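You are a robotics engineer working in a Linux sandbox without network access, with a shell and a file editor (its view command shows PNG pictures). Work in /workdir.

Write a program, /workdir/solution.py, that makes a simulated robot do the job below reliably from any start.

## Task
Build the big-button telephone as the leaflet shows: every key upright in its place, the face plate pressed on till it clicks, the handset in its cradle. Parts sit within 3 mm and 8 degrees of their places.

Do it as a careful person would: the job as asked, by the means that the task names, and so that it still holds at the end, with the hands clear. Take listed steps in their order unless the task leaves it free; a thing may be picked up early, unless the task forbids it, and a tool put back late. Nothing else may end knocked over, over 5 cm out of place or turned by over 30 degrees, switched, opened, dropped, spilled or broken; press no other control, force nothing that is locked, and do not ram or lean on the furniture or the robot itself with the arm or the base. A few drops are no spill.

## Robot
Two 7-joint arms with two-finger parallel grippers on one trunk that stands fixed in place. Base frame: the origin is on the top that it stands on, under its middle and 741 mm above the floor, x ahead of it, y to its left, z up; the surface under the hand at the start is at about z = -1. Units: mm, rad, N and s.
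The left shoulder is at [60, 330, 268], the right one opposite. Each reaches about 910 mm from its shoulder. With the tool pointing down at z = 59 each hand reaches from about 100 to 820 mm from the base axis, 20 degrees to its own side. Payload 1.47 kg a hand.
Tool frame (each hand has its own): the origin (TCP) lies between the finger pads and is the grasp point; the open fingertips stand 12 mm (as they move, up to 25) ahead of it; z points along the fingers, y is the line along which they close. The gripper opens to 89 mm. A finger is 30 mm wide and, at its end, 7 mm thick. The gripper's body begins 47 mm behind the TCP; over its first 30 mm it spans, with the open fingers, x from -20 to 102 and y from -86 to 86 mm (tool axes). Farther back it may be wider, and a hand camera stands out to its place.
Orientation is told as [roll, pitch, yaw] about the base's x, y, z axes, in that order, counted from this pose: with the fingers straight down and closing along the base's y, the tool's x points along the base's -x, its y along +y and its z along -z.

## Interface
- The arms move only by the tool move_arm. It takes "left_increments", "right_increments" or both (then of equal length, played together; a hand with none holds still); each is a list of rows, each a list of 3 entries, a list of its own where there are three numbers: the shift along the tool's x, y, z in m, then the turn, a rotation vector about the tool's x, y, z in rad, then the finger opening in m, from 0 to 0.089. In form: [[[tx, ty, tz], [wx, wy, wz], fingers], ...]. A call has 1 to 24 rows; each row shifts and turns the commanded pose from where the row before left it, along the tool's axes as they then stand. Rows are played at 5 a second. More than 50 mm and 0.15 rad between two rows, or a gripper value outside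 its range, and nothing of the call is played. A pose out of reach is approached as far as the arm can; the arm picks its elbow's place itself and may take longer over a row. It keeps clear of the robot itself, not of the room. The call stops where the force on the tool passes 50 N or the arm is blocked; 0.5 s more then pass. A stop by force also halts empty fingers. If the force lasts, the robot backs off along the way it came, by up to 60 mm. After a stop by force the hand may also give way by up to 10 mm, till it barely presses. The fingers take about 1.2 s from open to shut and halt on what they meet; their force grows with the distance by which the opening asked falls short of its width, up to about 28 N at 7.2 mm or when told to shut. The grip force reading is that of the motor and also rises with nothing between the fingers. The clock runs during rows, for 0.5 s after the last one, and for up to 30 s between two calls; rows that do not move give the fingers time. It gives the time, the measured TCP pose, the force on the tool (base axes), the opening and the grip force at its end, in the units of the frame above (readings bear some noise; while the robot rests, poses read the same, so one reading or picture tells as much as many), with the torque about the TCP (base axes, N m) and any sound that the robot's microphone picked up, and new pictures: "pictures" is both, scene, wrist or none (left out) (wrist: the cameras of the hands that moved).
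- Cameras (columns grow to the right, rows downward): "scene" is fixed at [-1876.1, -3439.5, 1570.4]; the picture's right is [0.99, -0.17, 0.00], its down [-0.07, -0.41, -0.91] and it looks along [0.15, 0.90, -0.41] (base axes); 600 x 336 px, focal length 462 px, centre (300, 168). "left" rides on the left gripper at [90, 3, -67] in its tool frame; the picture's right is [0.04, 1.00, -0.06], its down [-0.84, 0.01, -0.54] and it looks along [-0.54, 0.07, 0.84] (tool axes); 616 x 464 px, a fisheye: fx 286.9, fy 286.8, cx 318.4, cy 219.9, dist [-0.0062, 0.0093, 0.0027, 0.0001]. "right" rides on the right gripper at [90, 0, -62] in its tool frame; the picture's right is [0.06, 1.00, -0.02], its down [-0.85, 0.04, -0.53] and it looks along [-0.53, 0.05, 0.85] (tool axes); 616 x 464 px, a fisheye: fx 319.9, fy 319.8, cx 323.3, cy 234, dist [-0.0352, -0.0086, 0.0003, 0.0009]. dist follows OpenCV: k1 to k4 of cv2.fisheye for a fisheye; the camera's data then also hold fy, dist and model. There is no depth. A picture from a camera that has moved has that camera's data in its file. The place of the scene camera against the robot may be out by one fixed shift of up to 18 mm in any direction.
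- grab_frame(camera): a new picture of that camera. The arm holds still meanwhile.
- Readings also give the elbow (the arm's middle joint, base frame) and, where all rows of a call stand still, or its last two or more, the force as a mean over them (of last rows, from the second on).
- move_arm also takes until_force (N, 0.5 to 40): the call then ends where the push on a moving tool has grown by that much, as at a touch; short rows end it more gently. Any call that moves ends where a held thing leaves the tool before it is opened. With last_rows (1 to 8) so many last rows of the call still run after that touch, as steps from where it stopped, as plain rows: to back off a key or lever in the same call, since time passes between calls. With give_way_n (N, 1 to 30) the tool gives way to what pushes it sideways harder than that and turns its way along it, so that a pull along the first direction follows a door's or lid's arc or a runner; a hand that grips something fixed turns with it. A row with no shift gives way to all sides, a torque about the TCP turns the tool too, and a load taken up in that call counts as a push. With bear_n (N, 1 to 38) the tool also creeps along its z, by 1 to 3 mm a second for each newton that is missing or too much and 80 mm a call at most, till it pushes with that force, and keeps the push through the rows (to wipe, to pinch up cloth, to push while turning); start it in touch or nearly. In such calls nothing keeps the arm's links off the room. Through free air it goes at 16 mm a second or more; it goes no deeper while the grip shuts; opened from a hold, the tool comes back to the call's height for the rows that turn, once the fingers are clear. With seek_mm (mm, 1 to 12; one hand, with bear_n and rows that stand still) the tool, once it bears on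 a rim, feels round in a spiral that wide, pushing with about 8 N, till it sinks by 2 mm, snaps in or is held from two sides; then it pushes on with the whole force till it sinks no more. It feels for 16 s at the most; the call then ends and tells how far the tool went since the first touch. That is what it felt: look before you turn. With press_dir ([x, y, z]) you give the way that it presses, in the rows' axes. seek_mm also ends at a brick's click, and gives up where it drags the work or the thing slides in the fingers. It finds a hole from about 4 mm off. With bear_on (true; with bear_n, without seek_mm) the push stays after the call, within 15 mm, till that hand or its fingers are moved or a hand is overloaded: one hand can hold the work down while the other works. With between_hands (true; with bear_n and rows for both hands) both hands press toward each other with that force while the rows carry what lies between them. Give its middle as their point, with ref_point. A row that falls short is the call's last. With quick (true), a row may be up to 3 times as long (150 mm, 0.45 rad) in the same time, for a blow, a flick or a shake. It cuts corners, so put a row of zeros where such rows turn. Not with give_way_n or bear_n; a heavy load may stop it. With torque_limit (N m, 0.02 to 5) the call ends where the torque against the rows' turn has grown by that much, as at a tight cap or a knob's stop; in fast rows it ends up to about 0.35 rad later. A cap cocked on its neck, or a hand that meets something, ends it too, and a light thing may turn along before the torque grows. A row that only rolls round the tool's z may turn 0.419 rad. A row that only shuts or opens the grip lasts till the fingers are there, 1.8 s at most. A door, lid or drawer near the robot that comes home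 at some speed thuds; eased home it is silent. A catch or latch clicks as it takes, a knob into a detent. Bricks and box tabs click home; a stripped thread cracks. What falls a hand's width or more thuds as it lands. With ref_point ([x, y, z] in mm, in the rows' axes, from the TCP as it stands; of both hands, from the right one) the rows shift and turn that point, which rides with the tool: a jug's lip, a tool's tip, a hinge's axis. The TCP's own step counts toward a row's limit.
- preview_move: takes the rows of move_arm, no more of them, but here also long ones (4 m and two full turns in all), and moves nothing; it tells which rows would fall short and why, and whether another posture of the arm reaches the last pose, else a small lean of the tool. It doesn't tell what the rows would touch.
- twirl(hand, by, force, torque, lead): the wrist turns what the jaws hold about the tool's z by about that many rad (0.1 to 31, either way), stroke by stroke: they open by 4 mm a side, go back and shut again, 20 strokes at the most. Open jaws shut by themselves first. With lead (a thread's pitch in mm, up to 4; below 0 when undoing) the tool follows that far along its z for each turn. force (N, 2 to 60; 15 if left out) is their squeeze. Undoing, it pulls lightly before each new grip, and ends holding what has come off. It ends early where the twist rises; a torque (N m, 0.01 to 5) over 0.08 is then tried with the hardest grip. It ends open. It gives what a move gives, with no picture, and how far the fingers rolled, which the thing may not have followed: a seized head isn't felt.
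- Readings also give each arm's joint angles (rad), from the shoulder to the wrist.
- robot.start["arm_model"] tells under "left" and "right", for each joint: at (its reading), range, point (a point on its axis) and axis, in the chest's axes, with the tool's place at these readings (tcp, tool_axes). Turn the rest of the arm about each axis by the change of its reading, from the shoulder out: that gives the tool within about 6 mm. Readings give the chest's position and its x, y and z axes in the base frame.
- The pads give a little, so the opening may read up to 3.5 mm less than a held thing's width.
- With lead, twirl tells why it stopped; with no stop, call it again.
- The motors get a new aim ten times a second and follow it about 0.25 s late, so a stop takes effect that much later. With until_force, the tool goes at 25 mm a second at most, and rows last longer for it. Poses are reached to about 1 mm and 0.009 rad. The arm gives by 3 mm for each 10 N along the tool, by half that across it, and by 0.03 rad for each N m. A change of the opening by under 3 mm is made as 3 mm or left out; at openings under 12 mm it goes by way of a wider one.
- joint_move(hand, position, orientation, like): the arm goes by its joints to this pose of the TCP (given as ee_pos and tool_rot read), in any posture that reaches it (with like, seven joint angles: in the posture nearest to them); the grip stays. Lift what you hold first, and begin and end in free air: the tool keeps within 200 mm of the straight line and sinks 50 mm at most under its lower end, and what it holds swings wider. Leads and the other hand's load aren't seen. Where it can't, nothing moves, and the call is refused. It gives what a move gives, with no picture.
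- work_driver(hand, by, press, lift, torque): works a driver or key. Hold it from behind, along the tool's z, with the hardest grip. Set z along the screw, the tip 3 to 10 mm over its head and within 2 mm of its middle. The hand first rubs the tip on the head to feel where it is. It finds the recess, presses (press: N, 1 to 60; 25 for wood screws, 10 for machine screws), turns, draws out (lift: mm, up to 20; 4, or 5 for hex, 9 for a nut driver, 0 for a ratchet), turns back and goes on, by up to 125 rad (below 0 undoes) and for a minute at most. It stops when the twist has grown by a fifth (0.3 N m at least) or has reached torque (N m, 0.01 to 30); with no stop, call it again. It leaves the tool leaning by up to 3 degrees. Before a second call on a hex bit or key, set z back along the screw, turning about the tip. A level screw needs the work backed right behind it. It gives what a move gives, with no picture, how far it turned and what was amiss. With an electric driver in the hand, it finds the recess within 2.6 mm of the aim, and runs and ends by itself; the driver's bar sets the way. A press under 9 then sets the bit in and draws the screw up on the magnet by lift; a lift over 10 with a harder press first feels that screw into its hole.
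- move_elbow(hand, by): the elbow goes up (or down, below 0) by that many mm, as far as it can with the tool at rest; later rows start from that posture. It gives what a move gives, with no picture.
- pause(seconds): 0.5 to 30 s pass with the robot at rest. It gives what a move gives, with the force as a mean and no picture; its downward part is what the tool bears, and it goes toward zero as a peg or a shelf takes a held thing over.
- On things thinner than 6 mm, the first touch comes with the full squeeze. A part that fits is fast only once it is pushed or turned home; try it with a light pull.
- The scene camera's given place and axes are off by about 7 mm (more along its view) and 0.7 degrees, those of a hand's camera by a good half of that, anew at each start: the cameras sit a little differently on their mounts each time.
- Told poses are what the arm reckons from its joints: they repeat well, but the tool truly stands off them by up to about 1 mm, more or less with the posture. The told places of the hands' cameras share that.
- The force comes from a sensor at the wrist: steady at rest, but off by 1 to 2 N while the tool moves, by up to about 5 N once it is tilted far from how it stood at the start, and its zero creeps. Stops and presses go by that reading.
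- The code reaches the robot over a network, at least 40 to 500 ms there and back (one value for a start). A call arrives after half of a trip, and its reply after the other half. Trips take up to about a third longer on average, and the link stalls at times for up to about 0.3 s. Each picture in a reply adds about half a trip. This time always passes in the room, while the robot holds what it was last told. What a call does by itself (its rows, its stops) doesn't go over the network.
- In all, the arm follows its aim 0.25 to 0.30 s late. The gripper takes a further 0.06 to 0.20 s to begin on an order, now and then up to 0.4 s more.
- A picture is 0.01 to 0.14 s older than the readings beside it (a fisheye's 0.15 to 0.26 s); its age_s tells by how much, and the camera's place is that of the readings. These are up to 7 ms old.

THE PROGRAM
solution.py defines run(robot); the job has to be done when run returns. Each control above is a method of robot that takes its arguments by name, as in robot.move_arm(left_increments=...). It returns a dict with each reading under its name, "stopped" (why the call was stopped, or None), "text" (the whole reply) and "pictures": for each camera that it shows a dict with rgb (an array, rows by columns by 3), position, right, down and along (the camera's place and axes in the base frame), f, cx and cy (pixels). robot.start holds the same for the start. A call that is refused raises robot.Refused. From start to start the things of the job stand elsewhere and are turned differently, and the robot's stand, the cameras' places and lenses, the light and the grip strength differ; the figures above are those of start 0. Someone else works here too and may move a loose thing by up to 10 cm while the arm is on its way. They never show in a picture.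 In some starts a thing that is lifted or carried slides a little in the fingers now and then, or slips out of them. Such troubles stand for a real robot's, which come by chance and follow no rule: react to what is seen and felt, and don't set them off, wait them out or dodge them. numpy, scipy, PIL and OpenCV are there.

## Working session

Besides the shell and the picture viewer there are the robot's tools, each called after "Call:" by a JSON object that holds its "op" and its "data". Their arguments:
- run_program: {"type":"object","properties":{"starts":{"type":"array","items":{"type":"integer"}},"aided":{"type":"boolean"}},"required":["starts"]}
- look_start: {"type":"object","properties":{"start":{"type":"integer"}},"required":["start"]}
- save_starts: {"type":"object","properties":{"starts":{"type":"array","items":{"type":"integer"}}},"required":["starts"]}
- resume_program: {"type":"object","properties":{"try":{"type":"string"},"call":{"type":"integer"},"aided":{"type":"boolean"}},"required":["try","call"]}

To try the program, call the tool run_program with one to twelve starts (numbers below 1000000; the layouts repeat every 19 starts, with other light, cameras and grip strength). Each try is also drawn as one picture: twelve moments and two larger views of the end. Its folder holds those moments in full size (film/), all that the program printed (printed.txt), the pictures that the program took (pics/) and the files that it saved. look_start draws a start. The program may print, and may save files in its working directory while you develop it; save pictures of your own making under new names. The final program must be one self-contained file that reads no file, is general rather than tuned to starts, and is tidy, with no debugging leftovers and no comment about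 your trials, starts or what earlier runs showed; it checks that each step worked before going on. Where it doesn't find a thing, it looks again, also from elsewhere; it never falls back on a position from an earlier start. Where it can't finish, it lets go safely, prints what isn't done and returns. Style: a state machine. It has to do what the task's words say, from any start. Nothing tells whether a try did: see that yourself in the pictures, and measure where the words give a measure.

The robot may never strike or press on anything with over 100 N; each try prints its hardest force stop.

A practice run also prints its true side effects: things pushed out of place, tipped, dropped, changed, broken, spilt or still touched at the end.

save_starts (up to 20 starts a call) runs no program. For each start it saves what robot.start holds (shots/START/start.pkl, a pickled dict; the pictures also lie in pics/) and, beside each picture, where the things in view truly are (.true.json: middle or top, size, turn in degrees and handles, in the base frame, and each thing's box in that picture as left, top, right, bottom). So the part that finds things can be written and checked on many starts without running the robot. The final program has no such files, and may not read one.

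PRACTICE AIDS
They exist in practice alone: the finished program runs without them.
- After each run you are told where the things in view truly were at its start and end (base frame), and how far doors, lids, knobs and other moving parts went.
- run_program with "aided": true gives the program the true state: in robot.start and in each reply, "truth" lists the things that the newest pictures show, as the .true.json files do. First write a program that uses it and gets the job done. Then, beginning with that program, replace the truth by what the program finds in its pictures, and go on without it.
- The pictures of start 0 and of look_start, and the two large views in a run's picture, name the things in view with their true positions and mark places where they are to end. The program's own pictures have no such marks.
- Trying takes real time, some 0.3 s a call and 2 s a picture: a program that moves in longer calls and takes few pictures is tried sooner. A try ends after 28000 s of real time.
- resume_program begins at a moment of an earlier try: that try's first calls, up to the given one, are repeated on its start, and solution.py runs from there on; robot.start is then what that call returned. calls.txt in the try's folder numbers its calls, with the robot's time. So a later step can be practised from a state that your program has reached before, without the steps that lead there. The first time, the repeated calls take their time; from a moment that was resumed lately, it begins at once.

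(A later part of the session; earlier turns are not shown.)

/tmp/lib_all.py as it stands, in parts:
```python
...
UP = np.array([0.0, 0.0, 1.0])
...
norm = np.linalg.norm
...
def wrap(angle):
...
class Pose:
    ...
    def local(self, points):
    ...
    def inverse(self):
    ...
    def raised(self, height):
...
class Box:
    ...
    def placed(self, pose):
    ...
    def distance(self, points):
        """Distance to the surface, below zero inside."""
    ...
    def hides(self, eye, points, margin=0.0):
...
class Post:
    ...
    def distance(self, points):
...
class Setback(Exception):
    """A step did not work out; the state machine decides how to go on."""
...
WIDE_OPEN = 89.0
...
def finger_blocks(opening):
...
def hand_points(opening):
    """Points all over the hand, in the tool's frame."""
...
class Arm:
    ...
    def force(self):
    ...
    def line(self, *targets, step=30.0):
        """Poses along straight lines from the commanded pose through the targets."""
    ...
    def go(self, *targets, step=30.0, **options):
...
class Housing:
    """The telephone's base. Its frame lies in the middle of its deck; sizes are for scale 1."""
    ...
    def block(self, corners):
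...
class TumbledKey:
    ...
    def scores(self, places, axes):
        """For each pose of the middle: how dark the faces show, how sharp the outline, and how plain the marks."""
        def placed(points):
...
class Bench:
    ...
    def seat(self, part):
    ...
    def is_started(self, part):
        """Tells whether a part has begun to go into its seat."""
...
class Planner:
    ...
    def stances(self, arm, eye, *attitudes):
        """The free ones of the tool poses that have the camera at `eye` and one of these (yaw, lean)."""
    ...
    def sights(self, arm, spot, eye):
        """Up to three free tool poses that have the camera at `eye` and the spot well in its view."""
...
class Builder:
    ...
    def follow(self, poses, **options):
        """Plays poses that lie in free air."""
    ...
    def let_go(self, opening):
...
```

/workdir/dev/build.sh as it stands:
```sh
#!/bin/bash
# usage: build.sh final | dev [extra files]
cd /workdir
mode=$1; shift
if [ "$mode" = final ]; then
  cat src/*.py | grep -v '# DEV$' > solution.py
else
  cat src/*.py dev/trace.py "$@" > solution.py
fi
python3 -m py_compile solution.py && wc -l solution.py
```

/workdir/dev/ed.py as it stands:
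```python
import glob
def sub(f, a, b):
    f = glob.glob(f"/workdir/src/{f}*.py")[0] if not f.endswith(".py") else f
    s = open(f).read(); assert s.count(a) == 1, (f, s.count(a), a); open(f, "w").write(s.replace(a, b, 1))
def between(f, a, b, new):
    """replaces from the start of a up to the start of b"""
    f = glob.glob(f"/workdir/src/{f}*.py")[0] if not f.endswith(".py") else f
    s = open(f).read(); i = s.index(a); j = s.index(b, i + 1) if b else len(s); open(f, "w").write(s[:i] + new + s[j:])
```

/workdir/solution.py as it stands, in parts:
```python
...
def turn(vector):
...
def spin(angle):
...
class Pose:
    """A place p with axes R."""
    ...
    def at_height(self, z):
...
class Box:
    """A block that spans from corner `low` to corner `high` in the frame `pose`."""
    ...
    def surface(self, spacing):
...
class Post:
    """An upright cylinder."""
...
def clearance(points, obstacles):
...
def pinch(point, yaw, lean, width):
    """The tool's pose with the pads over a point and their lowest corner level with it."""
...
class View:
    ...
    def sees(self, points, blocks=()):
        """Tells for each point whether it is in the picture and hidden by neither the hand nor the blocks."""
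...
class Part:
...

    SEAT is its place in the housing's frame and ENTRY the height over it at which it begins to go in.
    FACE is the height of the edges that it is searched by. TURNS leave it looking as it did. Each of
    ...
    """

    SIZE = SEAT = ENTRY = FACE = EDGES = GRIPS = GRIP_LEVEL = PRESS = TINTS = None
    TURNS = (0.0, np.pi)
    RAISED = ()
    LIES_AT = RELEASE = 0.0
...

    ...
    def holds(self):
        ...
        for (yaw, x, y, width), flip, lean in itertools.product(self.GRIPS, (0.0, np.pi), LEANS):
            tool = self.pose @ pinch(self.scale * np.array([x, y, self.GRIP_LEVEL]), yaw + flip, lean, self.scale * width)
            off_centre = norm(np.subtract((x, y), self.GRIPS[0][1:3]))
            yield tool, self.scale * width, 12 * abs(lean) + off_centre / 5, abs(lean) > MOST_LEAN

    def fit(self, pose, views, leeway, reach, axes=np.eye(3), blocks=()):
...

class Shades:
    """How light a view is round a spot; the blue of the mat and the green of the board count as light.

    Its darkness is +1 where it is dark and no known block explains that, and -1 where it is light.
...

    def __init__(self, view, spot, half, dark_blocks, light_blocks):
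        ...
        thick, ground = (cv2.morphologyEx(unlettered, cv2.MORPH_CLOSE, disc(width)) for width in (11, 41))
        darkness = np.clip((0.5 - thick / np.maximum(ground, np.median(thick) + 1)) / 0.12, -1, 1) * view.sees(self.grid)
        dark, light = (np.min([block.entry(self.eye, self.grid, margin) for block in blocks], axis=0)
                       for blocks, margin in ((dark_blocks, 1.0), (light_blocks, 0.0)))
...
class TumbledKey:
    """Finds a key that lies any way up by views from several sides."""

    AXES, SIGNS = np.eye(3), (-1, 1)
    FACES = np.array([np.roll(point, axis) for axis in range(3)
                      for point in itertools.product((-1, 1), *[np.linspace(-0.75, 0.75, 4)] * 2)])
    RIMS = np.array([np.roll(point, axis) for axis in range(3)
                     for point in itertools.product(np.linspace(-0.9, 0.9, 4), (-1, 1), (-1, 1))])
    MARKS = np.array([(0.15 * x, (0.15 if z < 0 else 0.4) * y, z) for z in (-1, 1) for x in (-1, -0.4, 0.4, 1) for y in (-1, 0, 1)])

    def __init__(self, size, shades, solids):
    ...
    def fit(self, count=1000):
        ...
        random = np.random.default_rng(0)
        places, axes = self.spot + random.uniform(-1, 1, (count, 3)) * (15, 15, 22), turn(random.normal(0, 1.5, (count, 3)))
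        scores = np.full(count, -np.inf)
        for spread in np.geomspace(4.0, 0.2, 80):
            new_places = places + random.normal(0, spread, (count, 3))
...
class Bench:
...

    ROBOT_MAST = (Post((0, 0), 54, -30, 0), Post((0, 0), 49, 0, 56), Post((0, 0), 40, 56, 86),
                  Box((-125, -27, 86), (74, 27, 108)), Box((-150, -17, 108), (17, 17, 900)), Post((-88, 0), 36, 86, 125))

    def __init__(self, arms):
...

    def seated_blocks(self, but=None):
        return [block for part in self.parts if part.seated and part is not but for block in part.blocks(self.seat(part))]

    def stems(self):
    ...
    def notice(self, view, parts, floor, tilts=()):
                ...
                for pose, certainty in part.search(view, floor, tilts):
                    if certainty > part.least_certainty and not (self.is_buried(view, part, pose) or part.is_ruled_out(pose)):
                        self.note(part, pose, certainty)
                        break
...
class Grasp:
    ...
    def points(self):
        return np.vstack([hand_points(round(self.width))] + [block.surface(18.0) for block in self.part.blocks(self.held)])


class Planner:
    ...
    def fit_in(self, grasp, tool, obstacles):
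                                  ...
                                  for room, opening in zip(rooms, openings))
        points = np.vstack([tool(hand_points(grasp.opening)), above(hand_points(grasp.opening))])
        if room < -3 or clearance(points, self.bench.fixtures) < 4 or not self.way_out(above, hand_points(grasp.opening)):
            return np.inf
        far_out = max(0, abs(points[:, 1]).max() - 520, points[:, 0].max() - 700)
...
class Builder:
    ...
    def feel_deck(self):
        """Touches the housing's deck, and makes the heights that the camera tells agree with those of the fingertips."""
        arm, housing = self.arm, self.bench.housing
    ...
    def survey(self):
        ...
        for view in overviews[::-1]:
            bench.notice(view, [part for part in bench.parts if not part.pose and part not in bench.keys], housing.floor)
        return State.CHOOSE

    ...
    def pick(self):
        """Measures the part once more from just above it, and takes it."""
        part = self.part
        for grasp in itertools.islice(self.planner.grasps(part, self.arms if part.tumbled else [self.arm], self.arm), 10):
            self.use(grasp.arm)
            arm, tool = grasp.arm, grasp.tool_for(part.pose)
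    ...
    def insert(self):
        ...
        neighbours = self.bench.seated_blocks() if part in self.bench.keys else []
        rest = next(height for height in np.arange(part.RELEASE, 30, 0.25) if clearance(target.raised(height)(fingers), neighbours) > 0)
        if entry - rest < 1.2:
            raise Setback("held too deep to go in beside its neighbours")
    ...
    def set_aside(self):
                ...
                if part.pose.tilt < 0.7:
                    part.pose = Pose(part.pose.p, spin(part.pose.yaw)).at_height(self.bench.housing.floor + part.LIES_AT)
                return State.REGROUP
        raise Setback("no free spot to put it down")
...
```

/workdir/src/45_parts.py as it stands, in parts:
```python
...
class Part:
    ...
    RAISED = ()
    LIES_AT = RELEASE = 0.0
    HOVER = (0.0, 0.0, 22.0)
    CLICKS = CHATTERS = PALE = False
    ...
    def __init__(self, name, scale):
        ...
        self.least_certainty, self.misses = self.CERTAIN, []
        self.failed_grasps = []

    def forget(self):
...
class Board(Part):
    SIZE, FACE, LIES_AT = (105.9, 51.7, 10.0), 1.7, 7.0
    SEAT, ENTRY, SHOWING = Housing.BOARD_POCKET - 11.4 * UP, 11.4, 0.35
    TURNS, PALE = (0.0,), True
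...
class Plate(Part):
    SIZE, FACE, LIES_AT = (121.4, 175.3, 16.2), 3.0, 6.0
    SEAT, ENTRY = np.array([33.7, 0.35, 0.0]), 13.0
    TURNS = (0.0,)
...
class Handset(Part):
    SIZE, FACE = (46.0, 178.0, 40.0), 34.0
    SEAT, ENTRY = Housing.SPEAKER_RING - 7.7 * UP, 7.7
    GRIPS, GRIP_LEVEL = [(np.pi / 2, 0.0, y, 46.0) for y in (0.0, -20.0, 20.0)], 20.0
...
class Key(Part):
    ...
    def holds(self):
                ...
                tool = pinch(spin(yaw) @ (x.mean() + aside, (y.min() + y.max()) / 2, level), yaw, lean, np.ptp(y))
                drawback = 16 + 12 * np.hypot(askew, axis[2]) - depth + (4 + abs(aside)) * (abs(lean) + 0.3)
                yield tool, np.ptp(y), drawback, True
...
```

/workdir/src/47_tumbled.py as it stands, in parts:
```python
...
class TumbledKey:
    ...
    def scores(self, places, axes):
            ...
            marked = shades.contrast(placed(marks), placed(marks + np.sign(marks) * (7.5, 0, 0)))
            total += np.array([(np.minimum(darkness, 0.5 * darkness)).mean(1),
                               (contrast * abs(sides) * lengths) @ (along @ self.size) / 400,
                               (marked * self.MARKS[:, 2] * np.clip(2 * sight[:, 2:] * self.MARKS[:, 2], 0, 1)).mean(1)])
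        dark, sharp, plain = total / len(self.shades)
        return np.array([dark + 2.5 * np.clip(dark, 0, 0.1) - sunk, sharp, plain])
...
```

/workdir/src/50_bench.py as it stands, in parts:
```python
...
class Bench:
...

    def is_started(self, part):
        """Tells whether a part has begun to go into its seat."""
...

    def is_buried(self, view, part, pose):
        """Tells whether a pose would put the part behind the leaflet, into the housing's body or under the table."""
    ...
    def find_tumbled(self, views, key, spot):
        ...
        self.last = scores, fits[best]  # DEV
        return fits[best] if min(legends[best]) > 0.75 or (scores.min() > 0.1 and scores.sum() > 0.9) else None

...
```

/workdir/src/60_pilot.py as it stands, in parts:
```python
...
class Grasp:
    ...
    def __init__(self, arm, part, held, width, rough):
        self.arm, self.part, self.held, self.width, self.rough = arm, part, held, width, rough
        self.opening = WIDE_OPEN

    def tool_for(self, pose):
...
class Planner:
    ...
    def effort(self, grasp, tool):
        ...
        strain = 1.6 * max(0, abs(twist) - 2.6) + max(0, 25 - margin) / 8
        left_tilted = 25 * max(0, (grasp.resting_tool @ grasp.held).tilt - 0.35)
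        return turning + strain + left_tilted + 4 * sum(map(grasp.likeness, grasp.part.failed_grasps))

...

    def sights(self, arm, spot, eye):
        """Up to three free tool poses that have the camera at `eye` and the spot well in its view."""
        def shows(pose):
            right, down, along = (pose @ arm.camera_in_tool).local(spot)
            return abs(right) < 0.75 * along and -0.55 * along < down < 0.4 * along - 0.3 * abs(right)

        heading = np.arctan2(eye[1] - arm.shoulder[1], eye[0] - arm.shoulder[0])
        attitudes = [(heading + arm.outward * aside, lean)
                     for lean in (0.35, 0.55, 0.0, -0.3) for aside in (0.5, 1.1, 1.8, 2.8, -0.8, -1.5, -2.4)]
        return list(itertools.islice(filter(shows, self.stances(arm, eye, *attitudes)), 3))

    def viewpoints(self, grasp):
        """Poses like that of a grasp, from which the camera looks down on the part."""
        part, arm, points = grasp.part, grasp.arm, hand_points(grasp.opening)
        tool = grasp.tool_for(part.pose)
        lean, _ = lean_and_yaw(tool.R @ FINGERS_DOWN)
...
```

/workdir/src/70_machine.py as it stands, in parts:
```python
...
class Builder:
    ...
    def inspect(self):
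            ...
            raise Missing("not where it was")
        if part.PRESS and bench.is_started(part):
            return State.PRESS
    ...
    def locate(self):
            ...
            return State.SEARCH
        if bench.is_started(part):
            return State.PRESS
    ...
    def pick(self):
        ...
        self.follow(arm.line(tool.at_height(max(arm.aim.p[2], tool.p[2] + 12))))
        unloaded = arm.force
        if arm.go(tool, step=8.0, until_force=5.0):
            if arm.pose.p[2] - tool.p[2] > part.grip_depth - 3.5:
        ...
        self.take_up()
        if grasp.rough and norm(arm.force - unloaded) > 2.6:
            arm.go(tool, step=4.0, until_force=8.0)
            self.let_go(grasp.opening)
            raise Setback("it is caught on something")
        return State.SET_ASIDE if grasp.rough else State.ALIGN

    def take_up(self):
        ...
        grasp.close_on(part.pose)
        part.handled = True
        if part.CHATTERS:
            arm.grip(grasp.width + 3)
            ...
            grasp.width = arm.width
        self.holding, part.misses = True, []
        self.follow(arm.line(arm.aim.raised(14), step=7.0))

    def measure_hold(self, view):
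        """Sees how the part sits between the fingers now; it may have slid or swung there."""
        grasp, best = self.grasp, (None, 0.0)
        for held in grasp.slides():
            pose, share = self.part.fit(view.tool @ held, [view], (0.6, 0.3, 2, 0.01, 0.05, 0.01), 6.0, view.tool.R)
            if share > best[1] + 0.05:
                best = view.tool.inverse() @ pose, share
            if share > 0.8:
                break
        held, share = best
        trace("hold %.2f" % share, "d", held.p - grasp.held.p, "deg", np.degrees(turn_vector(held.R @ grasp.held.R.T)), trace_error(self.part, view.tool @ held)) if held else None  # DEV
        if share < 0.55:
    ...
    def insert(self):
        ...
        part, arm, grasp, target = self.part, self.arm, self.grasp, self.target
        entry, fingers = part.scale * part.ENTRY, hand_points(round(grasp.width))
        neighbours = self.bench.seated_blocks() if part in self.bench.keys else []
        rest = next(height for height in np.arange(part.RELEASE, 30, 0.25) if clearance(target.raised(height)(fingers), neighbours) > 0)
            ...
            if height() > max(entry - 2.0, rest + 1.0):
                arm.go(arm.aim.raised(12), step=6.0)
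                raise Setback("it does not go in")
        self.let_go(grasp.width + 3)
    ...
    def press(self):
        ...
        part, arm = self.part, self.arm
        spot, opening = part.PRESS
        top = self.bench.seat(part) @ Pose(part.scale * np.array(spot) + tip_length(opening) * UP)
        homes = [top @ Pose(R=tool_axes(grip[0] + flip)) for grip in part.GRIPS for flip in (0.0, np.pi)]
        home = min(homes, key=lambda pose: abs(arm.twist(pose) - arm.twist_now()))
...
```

View /workdir/view/a.png

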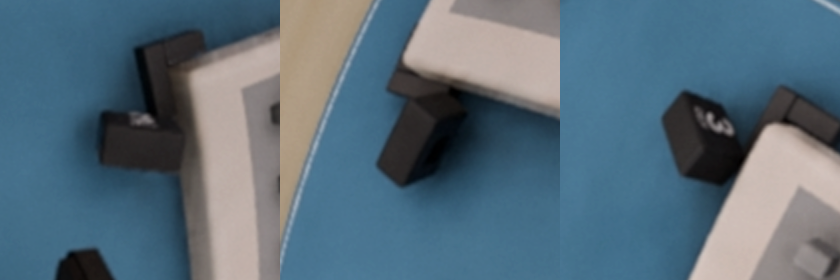

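```bash
cd /workdir && export OMP_NUM_THREADS=1 OPENBLAS_NUM_THREADS=1 && PYTHONPATH=dev python3 - <<'EOF'
from ed import *
sub("60","""        left_tilted = 25 * max(0, (grasp.resting_tool @ grasp.held).tilt - 0.35)
        return turning + strain + left_tilted + 4""","""        regrasps = np.interp((grasp.resting_tool @ grasp.held).tilt, (0.3, 0.65, 1.6, 2.0), (0, 1, 1, 2))
        return turning + strain + 8 * regrasps + 4""")
sub("45","16 + 12 * np.hypot(askew, axis[2]) - depth + (4 + abs(aside)) * (abs(lean) + 0.3)","""np.hypot(12 * askew, 22 * axis[2]) + 50 / depth + (4 + abs(aside)) * (abs(lean) + 0.3)""")
between("60","    def sights(self","    def viewpoints",'''    def sights(self, arm, spot, eye):
        """Up to three free tool poses that have the camera at `eye` and the spot well in its view."""
        def shows(pose):
            right, down, along = (pose @ arm.camera_in_tool).local(spot)
            return abs(right) < 0.75 * along and -0.55 * along < down < 0.4 * along - 0.3 * abs(right)

        def grazes_a_finger(pose):
            return any(block.placed(pose).hides(eye, spot, 14.0) for block in finger_blocks(WIDE_OPEN))

        heading = np.arctan2(eye[1] - arm.shoulder[1], eye[0] - arm.shoulder[0])
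        attitudes = [(heading + arm.outward * aside, lean)
                     for lean in (0.35, 0.55, 0.0, -0.3) for aside in (0.5, 1.1, 1.8, 2.8, -0.8, -1.5, -2.4)]
        return sorted(filter(shows, self.stances(arm, eye, *attitudes)), key=grazes_a_finger)[:3]

''')
# lifting
sub("70","""        unloaded = arm.force
        if arm.go(tool""","""        grasp.free_force = arm.force - part.WEIGHT * UP
        if arm.go(tool""")
sub("70","""        if grasp.rough and norm(arm.force - unloaded) > 2.6:
            arm.go(tool, step=4.0, until_force=8.0)
            self.let_go(grasp.opening)
            raise Setback("it is caught on something")
""","")
sub("70","""        self.holding, part.misses = True, []
        self.follow(arm.line(arm.aim.raised(14), step=7.0))
""",'''        self.holding, part.misses = True, []
        self.lift()

    def lift(self):
        """Lifts the held part clear; out of the housing bit by bit, since jammed there it would take that along."""
        arm, grasp, start = self.arm, self.grasp, self.arm.aim
        careful = self.bench.housing.block(Housing.BODY).distance(start(grasp.held.p)) < 30
        for rise in (3, 5, 7, 9, 11, 14) if careful else (14,):
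            self.follow(arm.line(start.raised(rise), step=7.0))
            if careful and arm.force[2] < grasp.free_force[2] - 1.6:
                arm.go(start.raised(rise - 3), step=2.0)
                self.let_go(grasp.opening)
                raise Setback("it is caught in the housing")
''')
sub("70","        part.handled = True\n","        part.handled, part.presses = True, 0\n")
sub("70","                arm.go(arm.aim.raised(12), step=6.0)\n","                self.lift()\n")
sub("70","        entry, fingers = part.scale * part.ENTRY, hand_points(round(grasp.width))\n","        entry, fingers, grasp.free_force = part.scale * part.ENTRY, hand_points(round(grasp.width)), arm.force\n")
sub("70","        if part.PRESS and bench.is_started(part):","        if bench.wants_press(part):")
sub("70","        if bench.is_started(part):","        if bench.wants_press(part):")
sub("70","        spot, opening = part.PRESS\n","        spot, opening = part.PRESS\n        part.presses += 1\n")
between("50","    def is_started","    def is_buried",'''    def wants_press(self, part):
        """Tells whether a part has begun to go into its seat, and pushing it there has not proved vain."""
        pose = self.seat(part).inverse() @ part.pose
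        turned = min(abs(wrap(pose.yaw - yaw)) for yaw in part.TURNS)
        started = norm(pose.p[:2]) < 3 and pose.p[2] < part.ENTRY - 1.5 and turned < 0.3 and pose.tilt < 0.35
        return part.PRESS and started and part.presses < 2

''')
sub("60","        self.opening = WIDE_OPEN\n","        self.opening, self.free_force = WIDE_OPEN, None\n")
sub("45","        self.failed_grasps = []\n","        self.failed_grasps, self.presses = [], 0\n")
sub("45","    LIES_AT = RELEASE = 0.0\n","    LIES_AT = RELEASE = WEIGHT = 0.0\n")
sub("45","    SIZE, FACE, LIES_AT = (105.9, 51.7, 10.0), 1.7, 7.0\n","    SIZE, FACE, LIES_AT, WEIGHT = (105.9, 51.7, 10.0), 1.7, 7.0, 0.3\n")
sub("45","    SIZE, FACE, LIES_AT = (121.4, 175.3, 16.2), 3.0, 6.0\n","    SIZE, FACE, LIES_AT, WEIGHT = (121.4, 175.3, 16.2), 3.0, 6.0, 0.8\n")
sub("45","    SIZE, FACE = (46.0, 178.0, 40.0), 34.0\n","    SIZE, FACE, WEIGHT = (46.0, 178.0, 40.0), 34.0, 1.5\n")
sub("50","(scores.min() > 0.1 and scores.sum() > 0.9)","((scores > (0.1, 0.2, 0.03)).all() and scores.sum() > 0.93)")
EOF
python3 dev/t_rough.py '026*' | cut -c1-125;  python3 dev/t_plan.py 021_start25 2>&1 | cut -c1-200
```

```text
start25 key 2 v34 z4 t177 3.3s | w27 d9 ln36 left1.52 room2.9 | w27 d9 ln36 left1.52 room3.0 | w27 d9 ln29 left1.64 room3.1
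start25 key 2 v37 z-15 t177 0.5s | w26 d11 ln36 left1.58 room5.5 | w26 d9 ln36 left1.58 room6.8 | w26 d11 ln57 left1.58 room1
start25 key 2 v40 z-15 t172 0.5s | w26 d15 ln22 left1.63 room9.4 | w26 d15 ln29 left1.51 room7.4 | w26 d11 ln29 left1.51 room
start25 key 2 v43 z-15 t178 0.5s | w26 d11 ln36 left1.55 room19.2 | w26 d9 ln36 left1.55 room21.0 | w26 d11 ln29 left1.67 roo
start25 key 2 v47 z-15 t180 1.8s | w26 d11 ln22 left1.76 room2.9 | w26 d9 ln29 left1.64 room1.6 | w26 d7 ln22 left1.76 room3.
start25 key 2 v50 z-11 t91 0.3s | w26 d15 ln15 left0.32 room24.4 | w26 d15 ln22 left0.21 room23.0 | w26 d15 ln29 left0.09 roo
start25 key 3 v64 z-15 t180 0.5s | w26 d11 ln36 left1.52 room9.2 | w26 d11 ln29 left1.64 room17.1 | w26 d9 ln36 left1.52 room
start25 key 3 v67 z-12 t88 0.3s | w26 d15 ln15 left0.26 room32.2 | w26 d15 ln22 left0.15 room33.1 | w26 d15 ln10 left0.35 roo
start25 key 4 v77 z-20 t89 0.6s | w26 d11 ln29 left1.44 room6.1 | w26 d11 ln36 left1.56 room6.3 | w26 d9 ln29 left1.44 room6.
start25 key 4 v80 z-12 t90 0.3s | w26 d15 ln15 left0.31 room24.0 | w26 d11 ln15 left0.31 room24.1 | w26 d15 ln10 left0.40 roo
start25 key 5 v91 z-12 t90 8.1s | w29 d7 ln29 left0.36 room1.3 | w29 d4 ln36 left0.35 room3.3 | w13 d11 ln0 left1.57 room2.0
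start25 key 7 v112 z7 t168 1.5s | w19 d10 ln43 left1.57 room2.8 | w19 d12 ln57 left1.32 room2.1 | w19 d12 ln43 left1.57 room1
start25 key 9 v134 z5 t18 0.6s | w26 d11 ln22 left0.08 room3.6 | w26 d11 ln29 left0.20 room3.6 | w26 d9 ln15 left0.01 room3.6
start25 key * v145 z9 t90 0.3s | w26 d15 ln15 left0.31 room4.6 | w26 d15 ln22 left0.20 room4.6 | w26 d15 ln29 left0.08 room4.
start25 key 0 v156 z14 t141 0.5s | w26 d9 ln0 left1.46 room3.2 | w26 d9 ln10 left1.28 room3.1 | w26 d9 ln15 left1.19 room3.1
start25 key 0 v159 z-8 t90 0.3s | w19 d15 ln15 left0.30 room80.2 | w19 d15 ln10 left0.39 room77.2 | w19 d15 ln15 left0.30 roo
start25 key # v159 z-21 t2 1.6s | w32 d11 ln10 left0.01 room86.3 | w31 d11 ln10 left0.00 room78.2 | w32 d9 ln10 left0.01 room
start29 key 1 v32 z6 t179 0.9s | w19 d10 ln36 left1.54 room4.4 | w19 d10 ln36 left1.51 room4.4 | w19 d12 ln36 left1.54 room2.
start29 key 1 v35 z-15 t178 0.6s | w19 d12 ln57 left1.56 room8.5 | w19 d12 ln29 left1.68 room12.2 | w19 d10 ln57 left1.56 roo
start29 key 1 v38 z-15 t179 0.6s | w26 d11 ln29 left1.63 room7.4 | w26 d11 ln36 left1.53 room7.9 | w26 d11 ln29 left1.65 room
start29 key 1 v41 z-11 t90 0.3s | w26 d15 ln15 left0.30 room39.6 | w26 d15 ln22 left0.19 room39.4 | w26 d15 ln29 left0.07 roo
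start29 key 2 v52 z15 t1 0.5s | w26 d12 ln0 left0.02 room3.9 | w19 d12 ln0 left0.01 room3.4 | w19 d12 ln0 left0.01 room3.4
start29 key 4 v71 z11 t144 0.4s | w26 d12 ln10 left1.34 room4.1 | w26 d10 ln0 left1.52 room3.4 | w26 d12 ln15 left1.25 room4.
start29 key 4 v74 z-12 t90 0.4s | w26 d15 ln0 left0.57 room49.1 | w26 d12 ln0 left0.57 room49.1 | w26 d15 ln29 left0.45 room4
start29 key 5 v85 z7 t1 0.6s | w26 d12 ln0 left0.01 room3.4 | w26 d12 ln10 left0.01 room3.8 | w26 d12 ln0 left0.01 room3.4
start29 key 7 v104 z13 t91 0.4s | w19 d9 ln15 left0.31 room3.6 | w19 d9 ln22 left0.20 room3.6 | w19 d12 ln36 left0.00 room3.2
start29 key * v131 z-17 t19 0.2s | w29 d15 ln0 left0.20 room14.4 | w29 d15 ln0 left0.20 room13.8 | w22 d15 ln0 left0.25 room1
start29 key 0 v142 z-22 t178 0.5s | w26 d11 ln29 left1.61 room61.0 | w26 d11 ln36 left1.49 room61.3 | w26 d9 ln29 left1.61 ro
start29 key 0 v145 z-14 t178 0.5s | w19 d12 ln36 left1.55 room26.6 | w19 d12 ln29 left1.61 room51.6 | w26 d12 ln29 left1.63 r
start29 key 0 v148 z-8 t90 0.3s | w19 d15 ln15 left0.29 room46.2 | w19 d15 ln22 left0.18 room43.1 | w19 d15 ln29 left0.06 roo
start36 key 1 v29 z4 t33 0.3s | w19 d12 ln0 left0.02 room4.7 | w20 d15 ln0 left0.02 room2.3 | w19 d12 ln0 left0.02 room4.7
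start36 key 2 v40 z-16 t174 0.7s | w19 d15 ln36 left1.62 room3.7 | w19 d12 ln36 left1.62 room4.8 | w19 d10 ln36 left1.62 room
start36 key 2 v43 z-16 t177 0.7s | w20 d11 ln36 left1.51 room5.2 | w20 d11 ln29 left1.63 room4.8 | w20 d9 ln36 left1.51 room6
start36 key 2 v46 z-9 t90 0.3s | w19 d15 ln15 left0.30 room28.4 | w19 d15 ln22 left0.19 room29.1 | w19 d15 ln29 left0.07 room
start36 key 3 v58 z-16 t175 0.7s | w26 d10 ln22 left1.68 room4.1 | w26 d12 ln15 left1.79 room7.7 | w26 d12 ln22 left1.68 room
start36 key 3 v61 z-12 t91 0.3s | w26 d15 ln15 left0.31 room27.6 | w26 d15 ln22 left0.20 room26.6 | w26 d15 ln29 left0.08 roo
start36 key 4 v72 z7 t176 1.9s | w26 d7 ln36 left1.59 room2.9 | w20 d11 ln36 left1.53 room2.2 | w28 d9 ln36 left1.55 room4.4
start36 key 4 v75 z-16 t178 0.5s | w27 d11 ln29 left1.61 room7.8 | w27 d11 ln36 left1.49 room5.4 | w20 d11 ln36 left1.54 room
start36 key 4 v78 z-15 t179 0.5s | w27 d11 ln29 left1.62 room40.8 | w27 d11 ln36 left1.50 room40.1 | w19 d12 ln36 left1.54 ro
start36 key 4 v81 z-12 t92 0.3s | w27 d15 ln22 left0.22 room16.8 | w27 d15 ln43 left0.23 room24.6 | w27 d15 ln15 left0.33 roo
start36 key 5 v92 z10 t169 0.5s | w21 d15 ln36 left1.38 room3.3 | w20 d12 ln29 left1.50 room3.7 | w21 d15 ln29 left1.50 room2
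start36 key 5 v95 z-9 t91 0.3s | w19 d15 ln15 left0.31 room27.7 | w19 d15 ln22 left0.20 room28.0 | w19 d15 ln29 left0.08 room
start36 key 6 v106 z6 t179 5.2s | w26 d7 ln36 left1.54 room0.9 | w26 d7 ln29 left1.66 room1.2 | w26 d5 ln29 left1.66 room3.0
start36 key 6 v109 z-9 t91 0.3s | w19 d15 ln22 left0.21 room35.3 | w19 d15 ln15 left0.32 room35.5 | w19 d15 ln29 left0.09 roo
start36 key 7 v120 z-23 t179 0.5s | w27 d11 ln36 left1.53 room43.1 | w27 d11 ln36 left1.53 room43.1 | w27 d11 ln29 left1.65 r
start36 key 7 v123 z-13 t88 0.3s | w26 d15 ln15 left0.27 room38.1 | w26 d15 ln22 left0.16 room33.5 | w26 d15 ln29 left0.04 ro
start36 key 8 v169 z2 t58 0.6s | w26 d12 ln22 left0.00 room3.4 | w26 d12 ln20 left0.05 room2.8 | w26 d12 ln29 left0.00 room3.
start36 key 8 v194 z2 t58 0.6s | w26 d12 ln22 left0.00 room3.1 | w26 d12 ln29 left0.00 room3.4 | w26 d12 ln29 left0.00 room3.
start36 key 8 v201 z3 t59 0.5s | w27 d12 ln20 left0.06 room4.3 | w27 d9 ln10 left0.23 room3.7 | w27 d12 ln15 left0.04 room3.0
start36 key 8 v208 z2 t50 0.6s | w27 d11 ln22 left0.02 room3.5 | w27 d11 ln29 left0.02 room3.6 | w27 d11 ln20 left0.02 room2.
start36 key 8 v219 z2 t58 0.6s | w26 d12 ln20 left0.05 room2.9 | w26 d12 ln22 left0.01 room3.5 | w26 d12 ln29 left0.01 room3.
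start36 key 8 v226 z3 t121 0.6s | w27 d11 ln36 left0.50 room4.5 | w27 d9 ln36 left0.50 room6.5 | w27 d11 ln36 left0.50 room4.
start36 key 8 v233 z2 t58 0.5s | w27 d11 ln20 left0.05 room3.2 | w27 d11 ln22 left0.01 room3.7 | w27 d11 ln29 left0.01 room3.
start36 key 8 v237 z3 t59 0.6s | w26 d12 ln20 left0.06 room3.0 | w26 d12 ln22 left0.00 room3.5 | w26 d12 ln29 left0.00 room3.
start5 key 1 v28 z7 t1 0.5s | w27 d11 ln10 left0.02 room3.6 | w27 d11 ln15 left0.02 room3.6 | w20 d11 ln10 left0.02 room3.1
start5 key 2 v39 z-12 t91 3.4s | w14 d15 ln0 left1.58 room10.7 | w14 d15 ln0 left1.58 room10.7 | w14 d12 ln0 left1.58 room10.
start5 key 2 v43 z-12 t92 0.3s | w27 d15 ln22 left0.22 room23.6 | w27 d15 ln15 left0.33 room23.2 | w27 d15 ln29 left0.10 room
start5 key 3 v54 z7 t1 0.5s | w20 d11 ln0 left0.01 room3.6 | w20 d11 ln10 left0.01 room4.6 | w20 d11 ln0 left0.01 room3.6
start7 key 1 v30 z6 t177 1.4s | w26 d9 ln36 left1.58 room3.2 | w26 d9 ln36 left1.58 room3.2 | w26 d9 ln29 left1.70 room3.1
start7 key 1 v33 z-11 t91 0.3s | w26 d15 ln22 left0.21 room23.8 | w26 d15 ln15 left0.32 room24.2 | w26 d15 ln29 left0.09 room
start7 key 2 v44 z9 t90 0.8s | w26 d9 ln43 left0.21 room3.2 | w26 d9 ln36 left0.00 room2.8 | w26 d7 ln15 left0.31 room2.8
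start7 key 3 v55 z-7 t82 1.3s | w22 d15 ln0 left1.25 room4.1 | w15 d12 ln22 left1.43 room4.6 | w15 d15 ln29 left1.43 room3.1
start7 key 3 v63 z-7 t89 0.8s | w13 d15 ln36 left1.55 room4.1 | w13 d11 ln22 left1.55 room4.2 | w13 d11 ln15 left1.55 room2.7
start7 key 3 v67 z-7 t89 0.8s | w13 d15 ln36 left1.55 room3.5 | w13 d11 ln22 left1.55 room3.8 | w13 d11 ln29 left1.55 room5.1
start7 key 3 v75 z-7 t91 0.8s | w13 d15 ln36 left1.57 room3.9 | w13 d11 ln22 left1.57 room4.1 | w13 d11 ln29 left1.57 room5.5
start7 key 3 v79 z-7 t91 0.8s | w13 d15 ln36 left1.57 room3.5 | w13 d11 ln22 left1.57 room3.9 | w13 d15 ln29 left1.58 room2.7
start7 key 3 v87 z-7 t89 0.8s | w13 d15 ln36 left1.55 room3.6 | w13 d11 ln22 left1.55 room3.7 | w13 d11 ln29 left1.55 room5.2
start7 key 3 v95 z-11 t96 9.3s | w22 d9 ln20 left1.34 room2.5 | w14 d7 ln0 left1.63 room3.3 | w22 d9 ln43 left1.25 room4.1
start7 key 3 v100 z-14 t178 0.6s | w26 d11 ln29 left1.61 room15.9 | w26 d11 ln36 left1.49 room10.4 | w26 d9 ln29 left1.61 roo
start7 key 3 v103 z-15 t177 0.6s | w19 d12 ln36 left1.54 room18.5 | w26 d11 ln29 left1.69 room7.2 | w19 d12 ln29 left1.62 roo
start7 key 3 v106 z-11 t90 0.3s | w26 d15 ln15 left0.31 room18.9 | w26 d15 ln22 left0.20 room7.4 | w26 d15 ln15 left0.31 room
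start7 key 4 v117 z-14 t176 0.5s | w26 d11 ln29 left1.58 room6.4 | w26 d11 ln36 left1.46 room6.0 | w26 d9 ln29 left1.58 room6
start7 key 4 v120 z-11 t90 0.3s | w26 d15 ln15 left0.30 room29.8 | w26 d15 ln22 left0.19 room27.9 | w26 d15 ln29 left0.07 roo
start7 key 5 v131 z12 t18 2.1s | w26 d7 ln0 left0.07 room2.8 | w26 d7 ln10 left0.07 room3.7 | w26 d7 ln10 left0.07 room3.7
start7 key 5 v134 z19 t18 0.4s | w26 d12 ln0 left0.03 room3.9 | w26 d12 ln0 left0.03 room3.9 | w26 d12 ln10 left0.03 room4.0
021_start25 key # (136.0, -272.0, -8.5) yaw -99.0 tilt 0.0 1.3s
     l lean -0.18 rough 1 w 26.2 open 42 twist 140 views 0 left 0.00 (141.9, -261.3, 19.8) yaw -119.1 tilt 169.7
     l lean -0.18 rough 1 w 26.2 open 42 twist 140 views 0 left 0.00 (141.9, -261.3, 21.8) yaw -119.1 tilt 169.7
     l lean -0.27 rough 1 w 30.3 open 46 twist 86 views 0 left 0.00 (148.8, -269.5, 20.5) yaw -168.9 tilt 164.5
     l lean -0.27 rough 1 w 26.2 open 42 twist 138 views 0 left 0.00 (142.3, -260.6, 20.7) yaw -119.1 tilt 164.5
     l lean -0.27 rough 1 w 30.3 open 46 twist 86 views 0 left 0.00 (148.8, -269.5, 22.5) yaw -168.9 tilt 164.5
     l lean -0.27 rough 1 w 26.2 open 42 twist 138 views 0 left 0.00 (142.3, -260.6, 22.7) yaw -119.1 tilt 164.5
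     l lean -0.18 rough 1 w 26.2 open 42 twist 140 views 0 left 0.00 (141.9, -261.3, 24.3) yaw -119.1 tilt 169.7
     l lean -0.38 rough 1 w 26.2 open 42 twist 136 views 0 left 0.00 (142.8, -259.7, 21.4) yaw -119.1 tilt 158.2
```

```bash
cd /workdir && PYTHONPATH=dev python3 - <<'EOF'
from ed import *
sub("60","(0.3, 0.65, 1.6, 2.0)","(0.3, 0.65, 1.45, 1.9)")
EOF
sed -n 80,220p src/30_vision.py; grep -nv '# DEV$' src/*.py | awk -F: '{l=$0; sub(/^[^:]*:[^:]*:/,"",l); if (length(l)>120) print $1":"$2": "length(l)}' | tr '\n' ' '
```

```text
    return np.hstack([start + along[:, None] * tangent, np.tile(np.r_[tangent, across, change], (len(along), 1))])


def rectangle_edges(centre, size, change, spacing=5.0):
    """A level rectangle; the change of colour is counted outward."""
    half, sides = np.array([size[0] / 2, size[1] / 2, 0]), []
    for quarter in range(4):
        outward, along, _ = spin(quarter * np.pi / 2).T
        middle = centre + outward * half
        sides.append(straight_edge(middle - along * half, middle + along * half, outward, change, spacing))
    return np.vstack(sides)


def circle_edges(centre, radius, change, count=32):
    angles = np.arange(count) * 2 * np.pi / count
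    outward = np.column_stack([np.cos(angles), np.sin(angles), np.zeros(count)])
    return np.hstack([centre + radius * outward, np.cross(UP, outward), outward, np.tile(change, (count, 1))])


def outline_edges(corners, rounding, eye, change, spacing):
    """The outline, seen from `eye`, of a convex body that reaches `rounding` beyond its corners."""
    rays = corners - eye
    forward = rays.mean(0)
    flat = rays @ np.linalg.svd(forward[None])[2][1:].T * norm(forward) / (rays @ forward)[:, None]
    hull, edges = corners[cv2.convexHull(flat.astype(np.float32), returnPoints=False).ravel()], []
    for start, end in zip(hull, np.roll(hull, 1, axis=0)):
        outward = np.cross(end - start, start - eye)
        outward *= -np.sign(outward @ forward) / norm(outward)
        edges.append(straight_edge(start + rounding * outward, end + rounding * outward, outward, change, spacing, 1.5))
    return np.vstack(edges)


def placed_edges(edges, pose, scale=1.0):
    return np.hstack([pose(scale * edges[:, :3]), edges[:, 3:6] @ pose.R.T, edges[:, 6:9] @ pose.R.T, edges[:, 9:]])


class EdgeMatch:
    """For each sample of an edge model, the likeliest edge within `radius` pixels in a view."""

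    def __init__(self, view, camera, edges, radius):
        pixels = view.project(edges[:, :3], camera)
        tangent = view.project(edges[:, :3] + 0.1 * edges[:, 3:6], camera) - pixels
        across = view.project(edges[:, :3] + 0.1 * edges[:, 6:9], camera) - pixels
        tangent /= norm(tangent, axis=1, keepdims=True) + 1e-12
        self.normal = tangent[:, ::-1] * (-1, 1)
        self.normal *= np.where((self.normal * across).sum(1, keepdims=True) < 0, -1, 1)

        offsets = np.arange(-radius - 1, radius + 1.1, 0.5)
        spots = pixels[:, None] + offsets[:, None] * self.normal[:, None]
        profile = sum(view.sample(spots + k * tangent[:, None]) for k in (-1.2, 0, 1.2)) / 3
        slope = profile[:, 2:] - profile[:, :-2]
        strength = np.where(edges[:, 9:].any(1, keepdims=True), (slope * edges[:, None, 9:]).sum(2),
                            norm(slope, axis=2) / np.sqrt(3) - 0.7)
        before, here, after, offsets = strength[:, :-2], strength[:, 1:-1], strength[:, 2:], offsets[2:-2]
        peaks = (here > 1.5) & (here >= before) & (here >= after)
        best = np.arange(len(edges)), np.argmax(peaks * here * np.exp(-(offsets / radius) ** 2), 1)
        bend = np.minimum(before[best] - 2 * here[best] + after[best], -1e-6)
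        offset = offsets[best[1]] + np.clip(0.25 * (before[best] - after[best]) / bend, -0.5, 0.5)
        self.view, self.found, self.pixels = view, peaks[best], pixels + offset[:, None] * self.normal

    def errors(self, camera, points):
        return ((self.view.project(points, camera) - self.pixels) * self.normal).sum(1)[self.found]


def fit_edges(views, models, arrange, leeway, radii):
    """Finds the unknowns that lay an edge model for each view onto the edges in its picture.

    `arrange(unknowns)` gives the model's pose and scale and each view's camera. `leeway` tells how
    far each unknown may be from zero. Gives the unknowns and each view's share of samples that fit.
    """
    leeway = np.asarray(leeway, float)
    unknowns = np.zeros(len(leeway))

    def errors(values):
        pose, scale, cameras = arrange(values * leeway)
        return [match.errors(camera, pose(scale * model[:, :3]))
                for match, camera, model in zip(matches, cameras, models)]

    for radius in radii:
        pose, scale, cameras = arrange(unknowns * leeway)
        matches = [EdgeMatch(view, camera, placed_edges(model, pose, scale), radius)
                   for view, camera, model in zip(views, cameras, models)]
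        error = np.concatenate(errors(unknowns))
        slopes = np.column_stack([(np.concatenate(errors(unknowns + 1e-3 * unit)) - error) / 1e-3
                                  for unit in np.eye(len(leeway))])
        step = np.zeros(len(leeway))
        for tolerance in np.maximum(radius / np.arange(1.0, 6.0), 0.7):
            weights = 1 / (1 + ((error + slopes @ step) / tolerance) ** 2) ** 2
            step = -np.linalg.solve(slopes.T * weights @ slopes + np.eye(len(leeway)),
                                    slopes.T @ (weights * error) + unknowns)
        unknowns += step
    shares = [np.sum(abs(error) < max(0.9, 0.4 * view.pixels_per_mm(pose.p))) / len(model)
              for view, error, model in zip(views, errors(unknowns), models)]
    return unknowns * leeway, shares


def disc(diameter):
    return cv2.getStructuringElement(cv2.MORPH_ELLIPSE, (diameter, diameter))


def peaks_of(scores, count, apart):
    """The cells with the highest scores that lie so many cells apart."""
    scores, cells = scores.astype(np.float32), []
    for _ in range(count):
        row, column = np.unravel_index(scores.argmax(), scores.shape)
        cells.append((row, column))
        cv2.circle(scores, (int(column), int(row)), round(apart), -1.0, -1)
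    return cells


def find_outlines(view, edges, plane, yaws, spacing, count, scales=(1.0,)):
    """Searches a view for a flat edge model that lies in a frame's xy plane. Gives the likeliest (pose, scale)."""
    grid = view.grid_on(plane, spacing)
    picture = cv2.GaussianBlur(np.log(np.maximum(view.colours(grid), 0) + 25), (0, 0), 0.7)
    dx, dy = cv2.Sobel(picture, -1, 1, 0, scale=1 / 8), cv2.Sobel(picture, -1, 0, 1, scale=1 / 8)
    weight = view.sees(grid) / ((dx * dx + dy * dy).sum(2) + 0.003)
    fields = [cv2.GaussianBlur((field.sum(2) * weight).astype(np.float32), (0, 0), 0.7)
              for field in (dx * dx - dy * dy, 2 * dx * dy)]

    trials = list(itertools.product(yaws, scales))
    best, best_trial = np.full(grid.shape[:2], -1.0, np.float32), np.zeros(grid.shape[:2], int)
    for index, (yaw, scale) in enumerate(trials):
        model = placed_edges(edges, Pose(R=spin(yaw)), scale / spacing)
        cells = model[:, :2].round().astype(int)
        half, angles, score = abs(cells).max(), 2 * np.arctan2(model[:, 7], model[:, 6]), 0
        for field, values in zip(fields, (np.cos(angles), np.sin(angles))):
            kernel = np.zeros((2 * half + 1, 2 * half + 1), np.float32)
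            np.add.at(kernel, (cells[:, 1] + half, cells[:, 0] + half), values / len(model))
            score = score + cv2.filter2D(field, -1, kernel, borderType=cv2.BORDER_CONSTANT)
        best_trial[score > best] = index
        best = np.maximum(best, score)

    found = [(grid[cell], *trials[best_trial[cell]]) for cell in peaks_of(best, count, 12 / spacing)]
    return [(Pose(point, plane.R @ spin(yaw)), scale) for point, yaw, scale in found]

src/45_parts.py:57: 122 src/47_tumbled.py:15: 121 src/47_tumbled.py:45: 132 src/47_tumbled.py:73: 121 src/47_tumbled.py:80: 124 src/50_bench.py:40: 121 src/50_bench.py:95: 122 src/50_bench.py:141: 127 src/50_bench.py:154: 126 src/60_pilot.py:68: 123 src/60_pilot.py:172: 122 src/70_machine.py:146: 121 src/70_machine.py:195: 121 src/70_machine.py:283: 122 src/70_machine.py:377: 136 src/70_machine.py:464: 121 
```

```bash
cd /workdir && PYTHONPATH=dev python3 - <<'EOF'
from ed import *
between("45",'    SEAT is its place in the housing','    """\n\n    SIZE = SEAT','''    SEAT, ENTRY       its place in the housing's frame, and the height over that at which it begins to go in
    TURNS             the turns that leave it looking as it did
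    EDGES, FACE       the edges that it is found by, and the height of the main ones
    RAISED            blocks that stand on its face
    LIES_AT           the height of its underside over the mat when it lies loose
    PALE, TINTS       whether it shows light, and bounds on how much greener than red and than blue it is
    CERTAIN, SHOWING  the share of its edges that has to fit where it lies loose, and in its seat
    GRIPS             for each grip the tool's yaw, the x and y between the fingertips, and the width between them
    GRIP_LEVEL        the height that the fingertips come down to
    CHATTERS          whether it chatters when it is clamped while it still rests on the mat
    HOVER, RELEASE    from where over its seat it is measured against the housing, and how high over it it is let go
    PRESS, CLICKS     the spot where it is pushed home with the fingers' opening for that, and whether it clicks then
''')
sub("45","""            tool = self.pose @ pinch(self.scale * np.array([x, y, self.GRIP_LEVEL]), yaw + flip, lean, self.scale * width)
            off_centre = norm(np.subtract((x, y), self.GRIPS[0][1:3]))
            yield tool, self.scale * width, 12 * abs(lean) + off_centre / 5, abs(lean) > MOST_LEAN
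""","""            spot, width = self.scale * np.array([x, y, self.GRIP_LEVEL]), self.scale * width
            drawback = 12 * abs(lean) + norm(np.subtract((x, y), self.GRIPS[0][1:3])) / 5
            yield self.pose @ pinch(spot, yaw + flip, lean, width), width, drawback, abs(lean) > MOST_LEAN
""")
sub("47","""

class Shades:""","""

# --------------------------------------------------------------------------- keys that have dropped

class Shades:""")
sub("47","""        darkness = np.clip((0.5 - thick / np.maximum(ground, np.median(thick) + 1)) / 0.12, -1, 1) * view.sees(self.grid)
""","""        share = thick / np.maximum(ground, np.median(thick) + 1)
        darkness = np.clip((0.5 - share) / 0.12, -1, 1) * view.sees(self.grid)
""")
between("47",'''    """Finds a key that lies any way up by views from several sides."""''',"    FACES =",'''    """Finds a key that lies any way up by views from several sides.

    FACES, RIMS and MARKS (the legend on top, the socket below) are points on it, in shares of half its size.
    """

''')
sub("47","""z) for z in (-1, 1) for x in (-1, -0.4, 0.4, 1) for y in (-1, 0, 1)])""","""z)
                      for z in (-1, 1) for x in (-1, -0.4, 0.4, 1) for y in (-1, 0, 1)])""")
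sub("47","""            total += np.array([(np.minimum(darkness, 0.5 * darkness)).mean(1),
                               (contrast * abs(sides) * lengths) @ (along @ self.size) / 400,
                               (marked * self.MARKS[:, 2] * np.clip(2 * sight[:, 2:] * self.MARKS[:, 2], 0, 1)).mean(1)])
""","""            facing = np.clip(2 * sight[:, 2:] * self.MARKS[:, 2], 0, 1)
            total += np.array([np.minimum(darkness, 0.5 * darkness).mean(1),
                               (contrast * abs(sides) * lengths) @ (along @ self.size) / 400,
                               (marked * self.MARKS[:, 2] * facing).mean(1)])
""")
sub("47","""        places, axes = self.spot + random.uniform(-1, 1, (count, 3)) * (15, 15, 22), turn(random.normal(0, 1.5, (count, 3)))
        scores = np.full(count, -np.inf)
""","""        places = self.spot + random.uniform(-1, 1, (count, 3)) * (15, 15, 22)
        axes, scores = turn(random.normal(0, 1.5, (count, 3))), np.full(count, -np.inf)
""")
sub("50","""Post((0, 0), 40, 56, 86),
                  Box((-125, -27, 86), (74, 27, 108)), Box((-150, -17, 108), (17, 17, 900)), Post((-88, 0), 36, 86, 125))""",
"""Post((0, 0), 40, 56, 86),
                  Post((-88, 0), 36, 86, 125), Box((-125, -27, 86), (74, 27, 108)),
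                  Box((-150, -17, 108), (17, 17, 900)))""")
sub("50","""    def seated_blocks(self, but=None):
        return [block for part in self.parts if part.seated and part is not but for block in part.blocks(self.seat(part))]
""","""    def seated_blocks(self):
        return [block for part in self.parts if part.seated for block in part.blocks(self.seat(part))]
""")
sub("50","""        return fits[best] if min(legends[best]) > 0.75 or ((scores > (0.1, 0.2, 0.03)).all() and scores.sum() > 0.93) else None
""","""        shape_fits = (scores > (0.1, 0.2, 0.03)).all() and scores.sum() > 0.93
        return fits[best] if shape_fits or min(legends[best]) > 0.75 else None
""")
sub("50","""                    if certainty > part.least_certainty and not (self.is_buried(view, part, pose) or part.is_ruled_out(pose)):
""","""                    possible = not self.is_buried(view, part, pose) and not part.is_ruled_out(pose)
                    if possible and certainty > part.least_certainty:
""")
sub("60","""        return np.vstack([hand_points(round(self.width))] + [block.surface(18.0) for block in self.part.blocks(self.held)])
""","""        load = [block.surface(18.0) for block in self.part.blocks(self.held)]
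        return np.vstack([hand_points(round(self.width)), *load])
""")
sub("70","Touches the housing's deck, and makes the heights that the camera tells agree with those of the fingertips.","Touches the housing's deck, to make the heights that the camera tells agree with the fingertips.")
sub("70","""            bench.notice(view, [part for part in bench.parts if not part.pose and part not in bench.keys], housing.floor)
""","""            unseen = [part for part in bench.parts if not part.pose and part not in bench.keys]
            bench.notice(view, unseen, housing.floor)
""")
sub("70","""        part = self.part
        for grasp in itertools.islice(self.planner.grasps(part, self.arms if part.tumbled else [self.arm], self.arm), 10):
""","""        part, arms = self.part, self.arms if self.part.tumbled else [self.arm]
        for grasp in itertools.islice(self.planner.grasps(part, arms, self.arm), 10):
""")
sub("70","""        rest = next(height for height in np.arange(part.RELEASE, 30, 0.25) if clearance(target.raised(height)(fingers), neighbours) > 0)
""","""        rest = next(height for height in itertools.count(part.RELEASE, 0.25)
                    if clearance(target.raised(height)(fingers), neighbours) > 0)
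""")
sub("70","""                    part.pose = Pose(part.pose.p, spin(part.pose.yaw)).at_height(self.bench.housing.floor + part.LIES_AT)
""","""                    upright = Pose(part.pose.p, spin(part.pose.yaw))
                    part.pose = upright.at_height(self.bench.housing.floor + part.LIES_AT)
""")
sub("60","""        points = np.vstack([tool(hand_points(grasp.opening)), above(hand_points(grasp.opening))])
        if room < -3 or clearance(points, self.bench.fixtures) < 4 or not self.way_out(above, hand_points(grasp.opening)):
""","""        hand = hand_points(grasp.opening)
        points = np.vstack([tool(hand), above(hand)])
        if room < -3 or clearance(points, self.bench.fixtures) < 4 or not self.way_out(above, hand):
""")
EOF
dev/build.sh final; awk 'length>120' solution.py; python3 -m pyflakes solution.py 2>&1 | head; grep -n "trace\|DEV" solution.py | head; dev/build.sh dev; cp -r src /tmp/src_before_027
```

```text
2006 solution.py
python3.13: No module named pyflakes
2106 solution.py
```

Call:
{"op": "run_program", "data": {"starts": [96,97,99,100,101,103,104,107,110,111,112,113], "aided": false}}

```text
start 96: the simulator could not run this start; take another

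start 97: the simulator could not run this start; take another

start 99: the simulator could not run this start; take another

start 100: the simulator could not run this start; take another

start 101: the simulator could not run this start; take another

start 103: the simulator could not run this start; take another

start 104: the simulator could not run this start; take another

start 107: the simulator could not run this start; take another

start 110: the simulator could not run this start; take another

start 111: the simulator could not run this start; take another

start 112: the simulator could not run this start; take another

start 113: the simulator could not run this start; take another
```

```bash
cd /workdir; ls runs | tail -14; df -h /workdir /tmp | cat; du -sh runs; ls -la runs/027* 2>/dev/null | head -20
```

```text
020_start7
021_start25
021_start36
021_start5
022_start25
023_start25
024_start25
025_start25
026_start25
026_start29
026_start35
026_start36
026_start5
026_start7
Filesystem      Size  Used Avail Use% Mounted on
/dev/vda        252G  5.7G   76G   7% /
/dev/vda        252G  5.7G   76G   7% /
4.2G	runs
```

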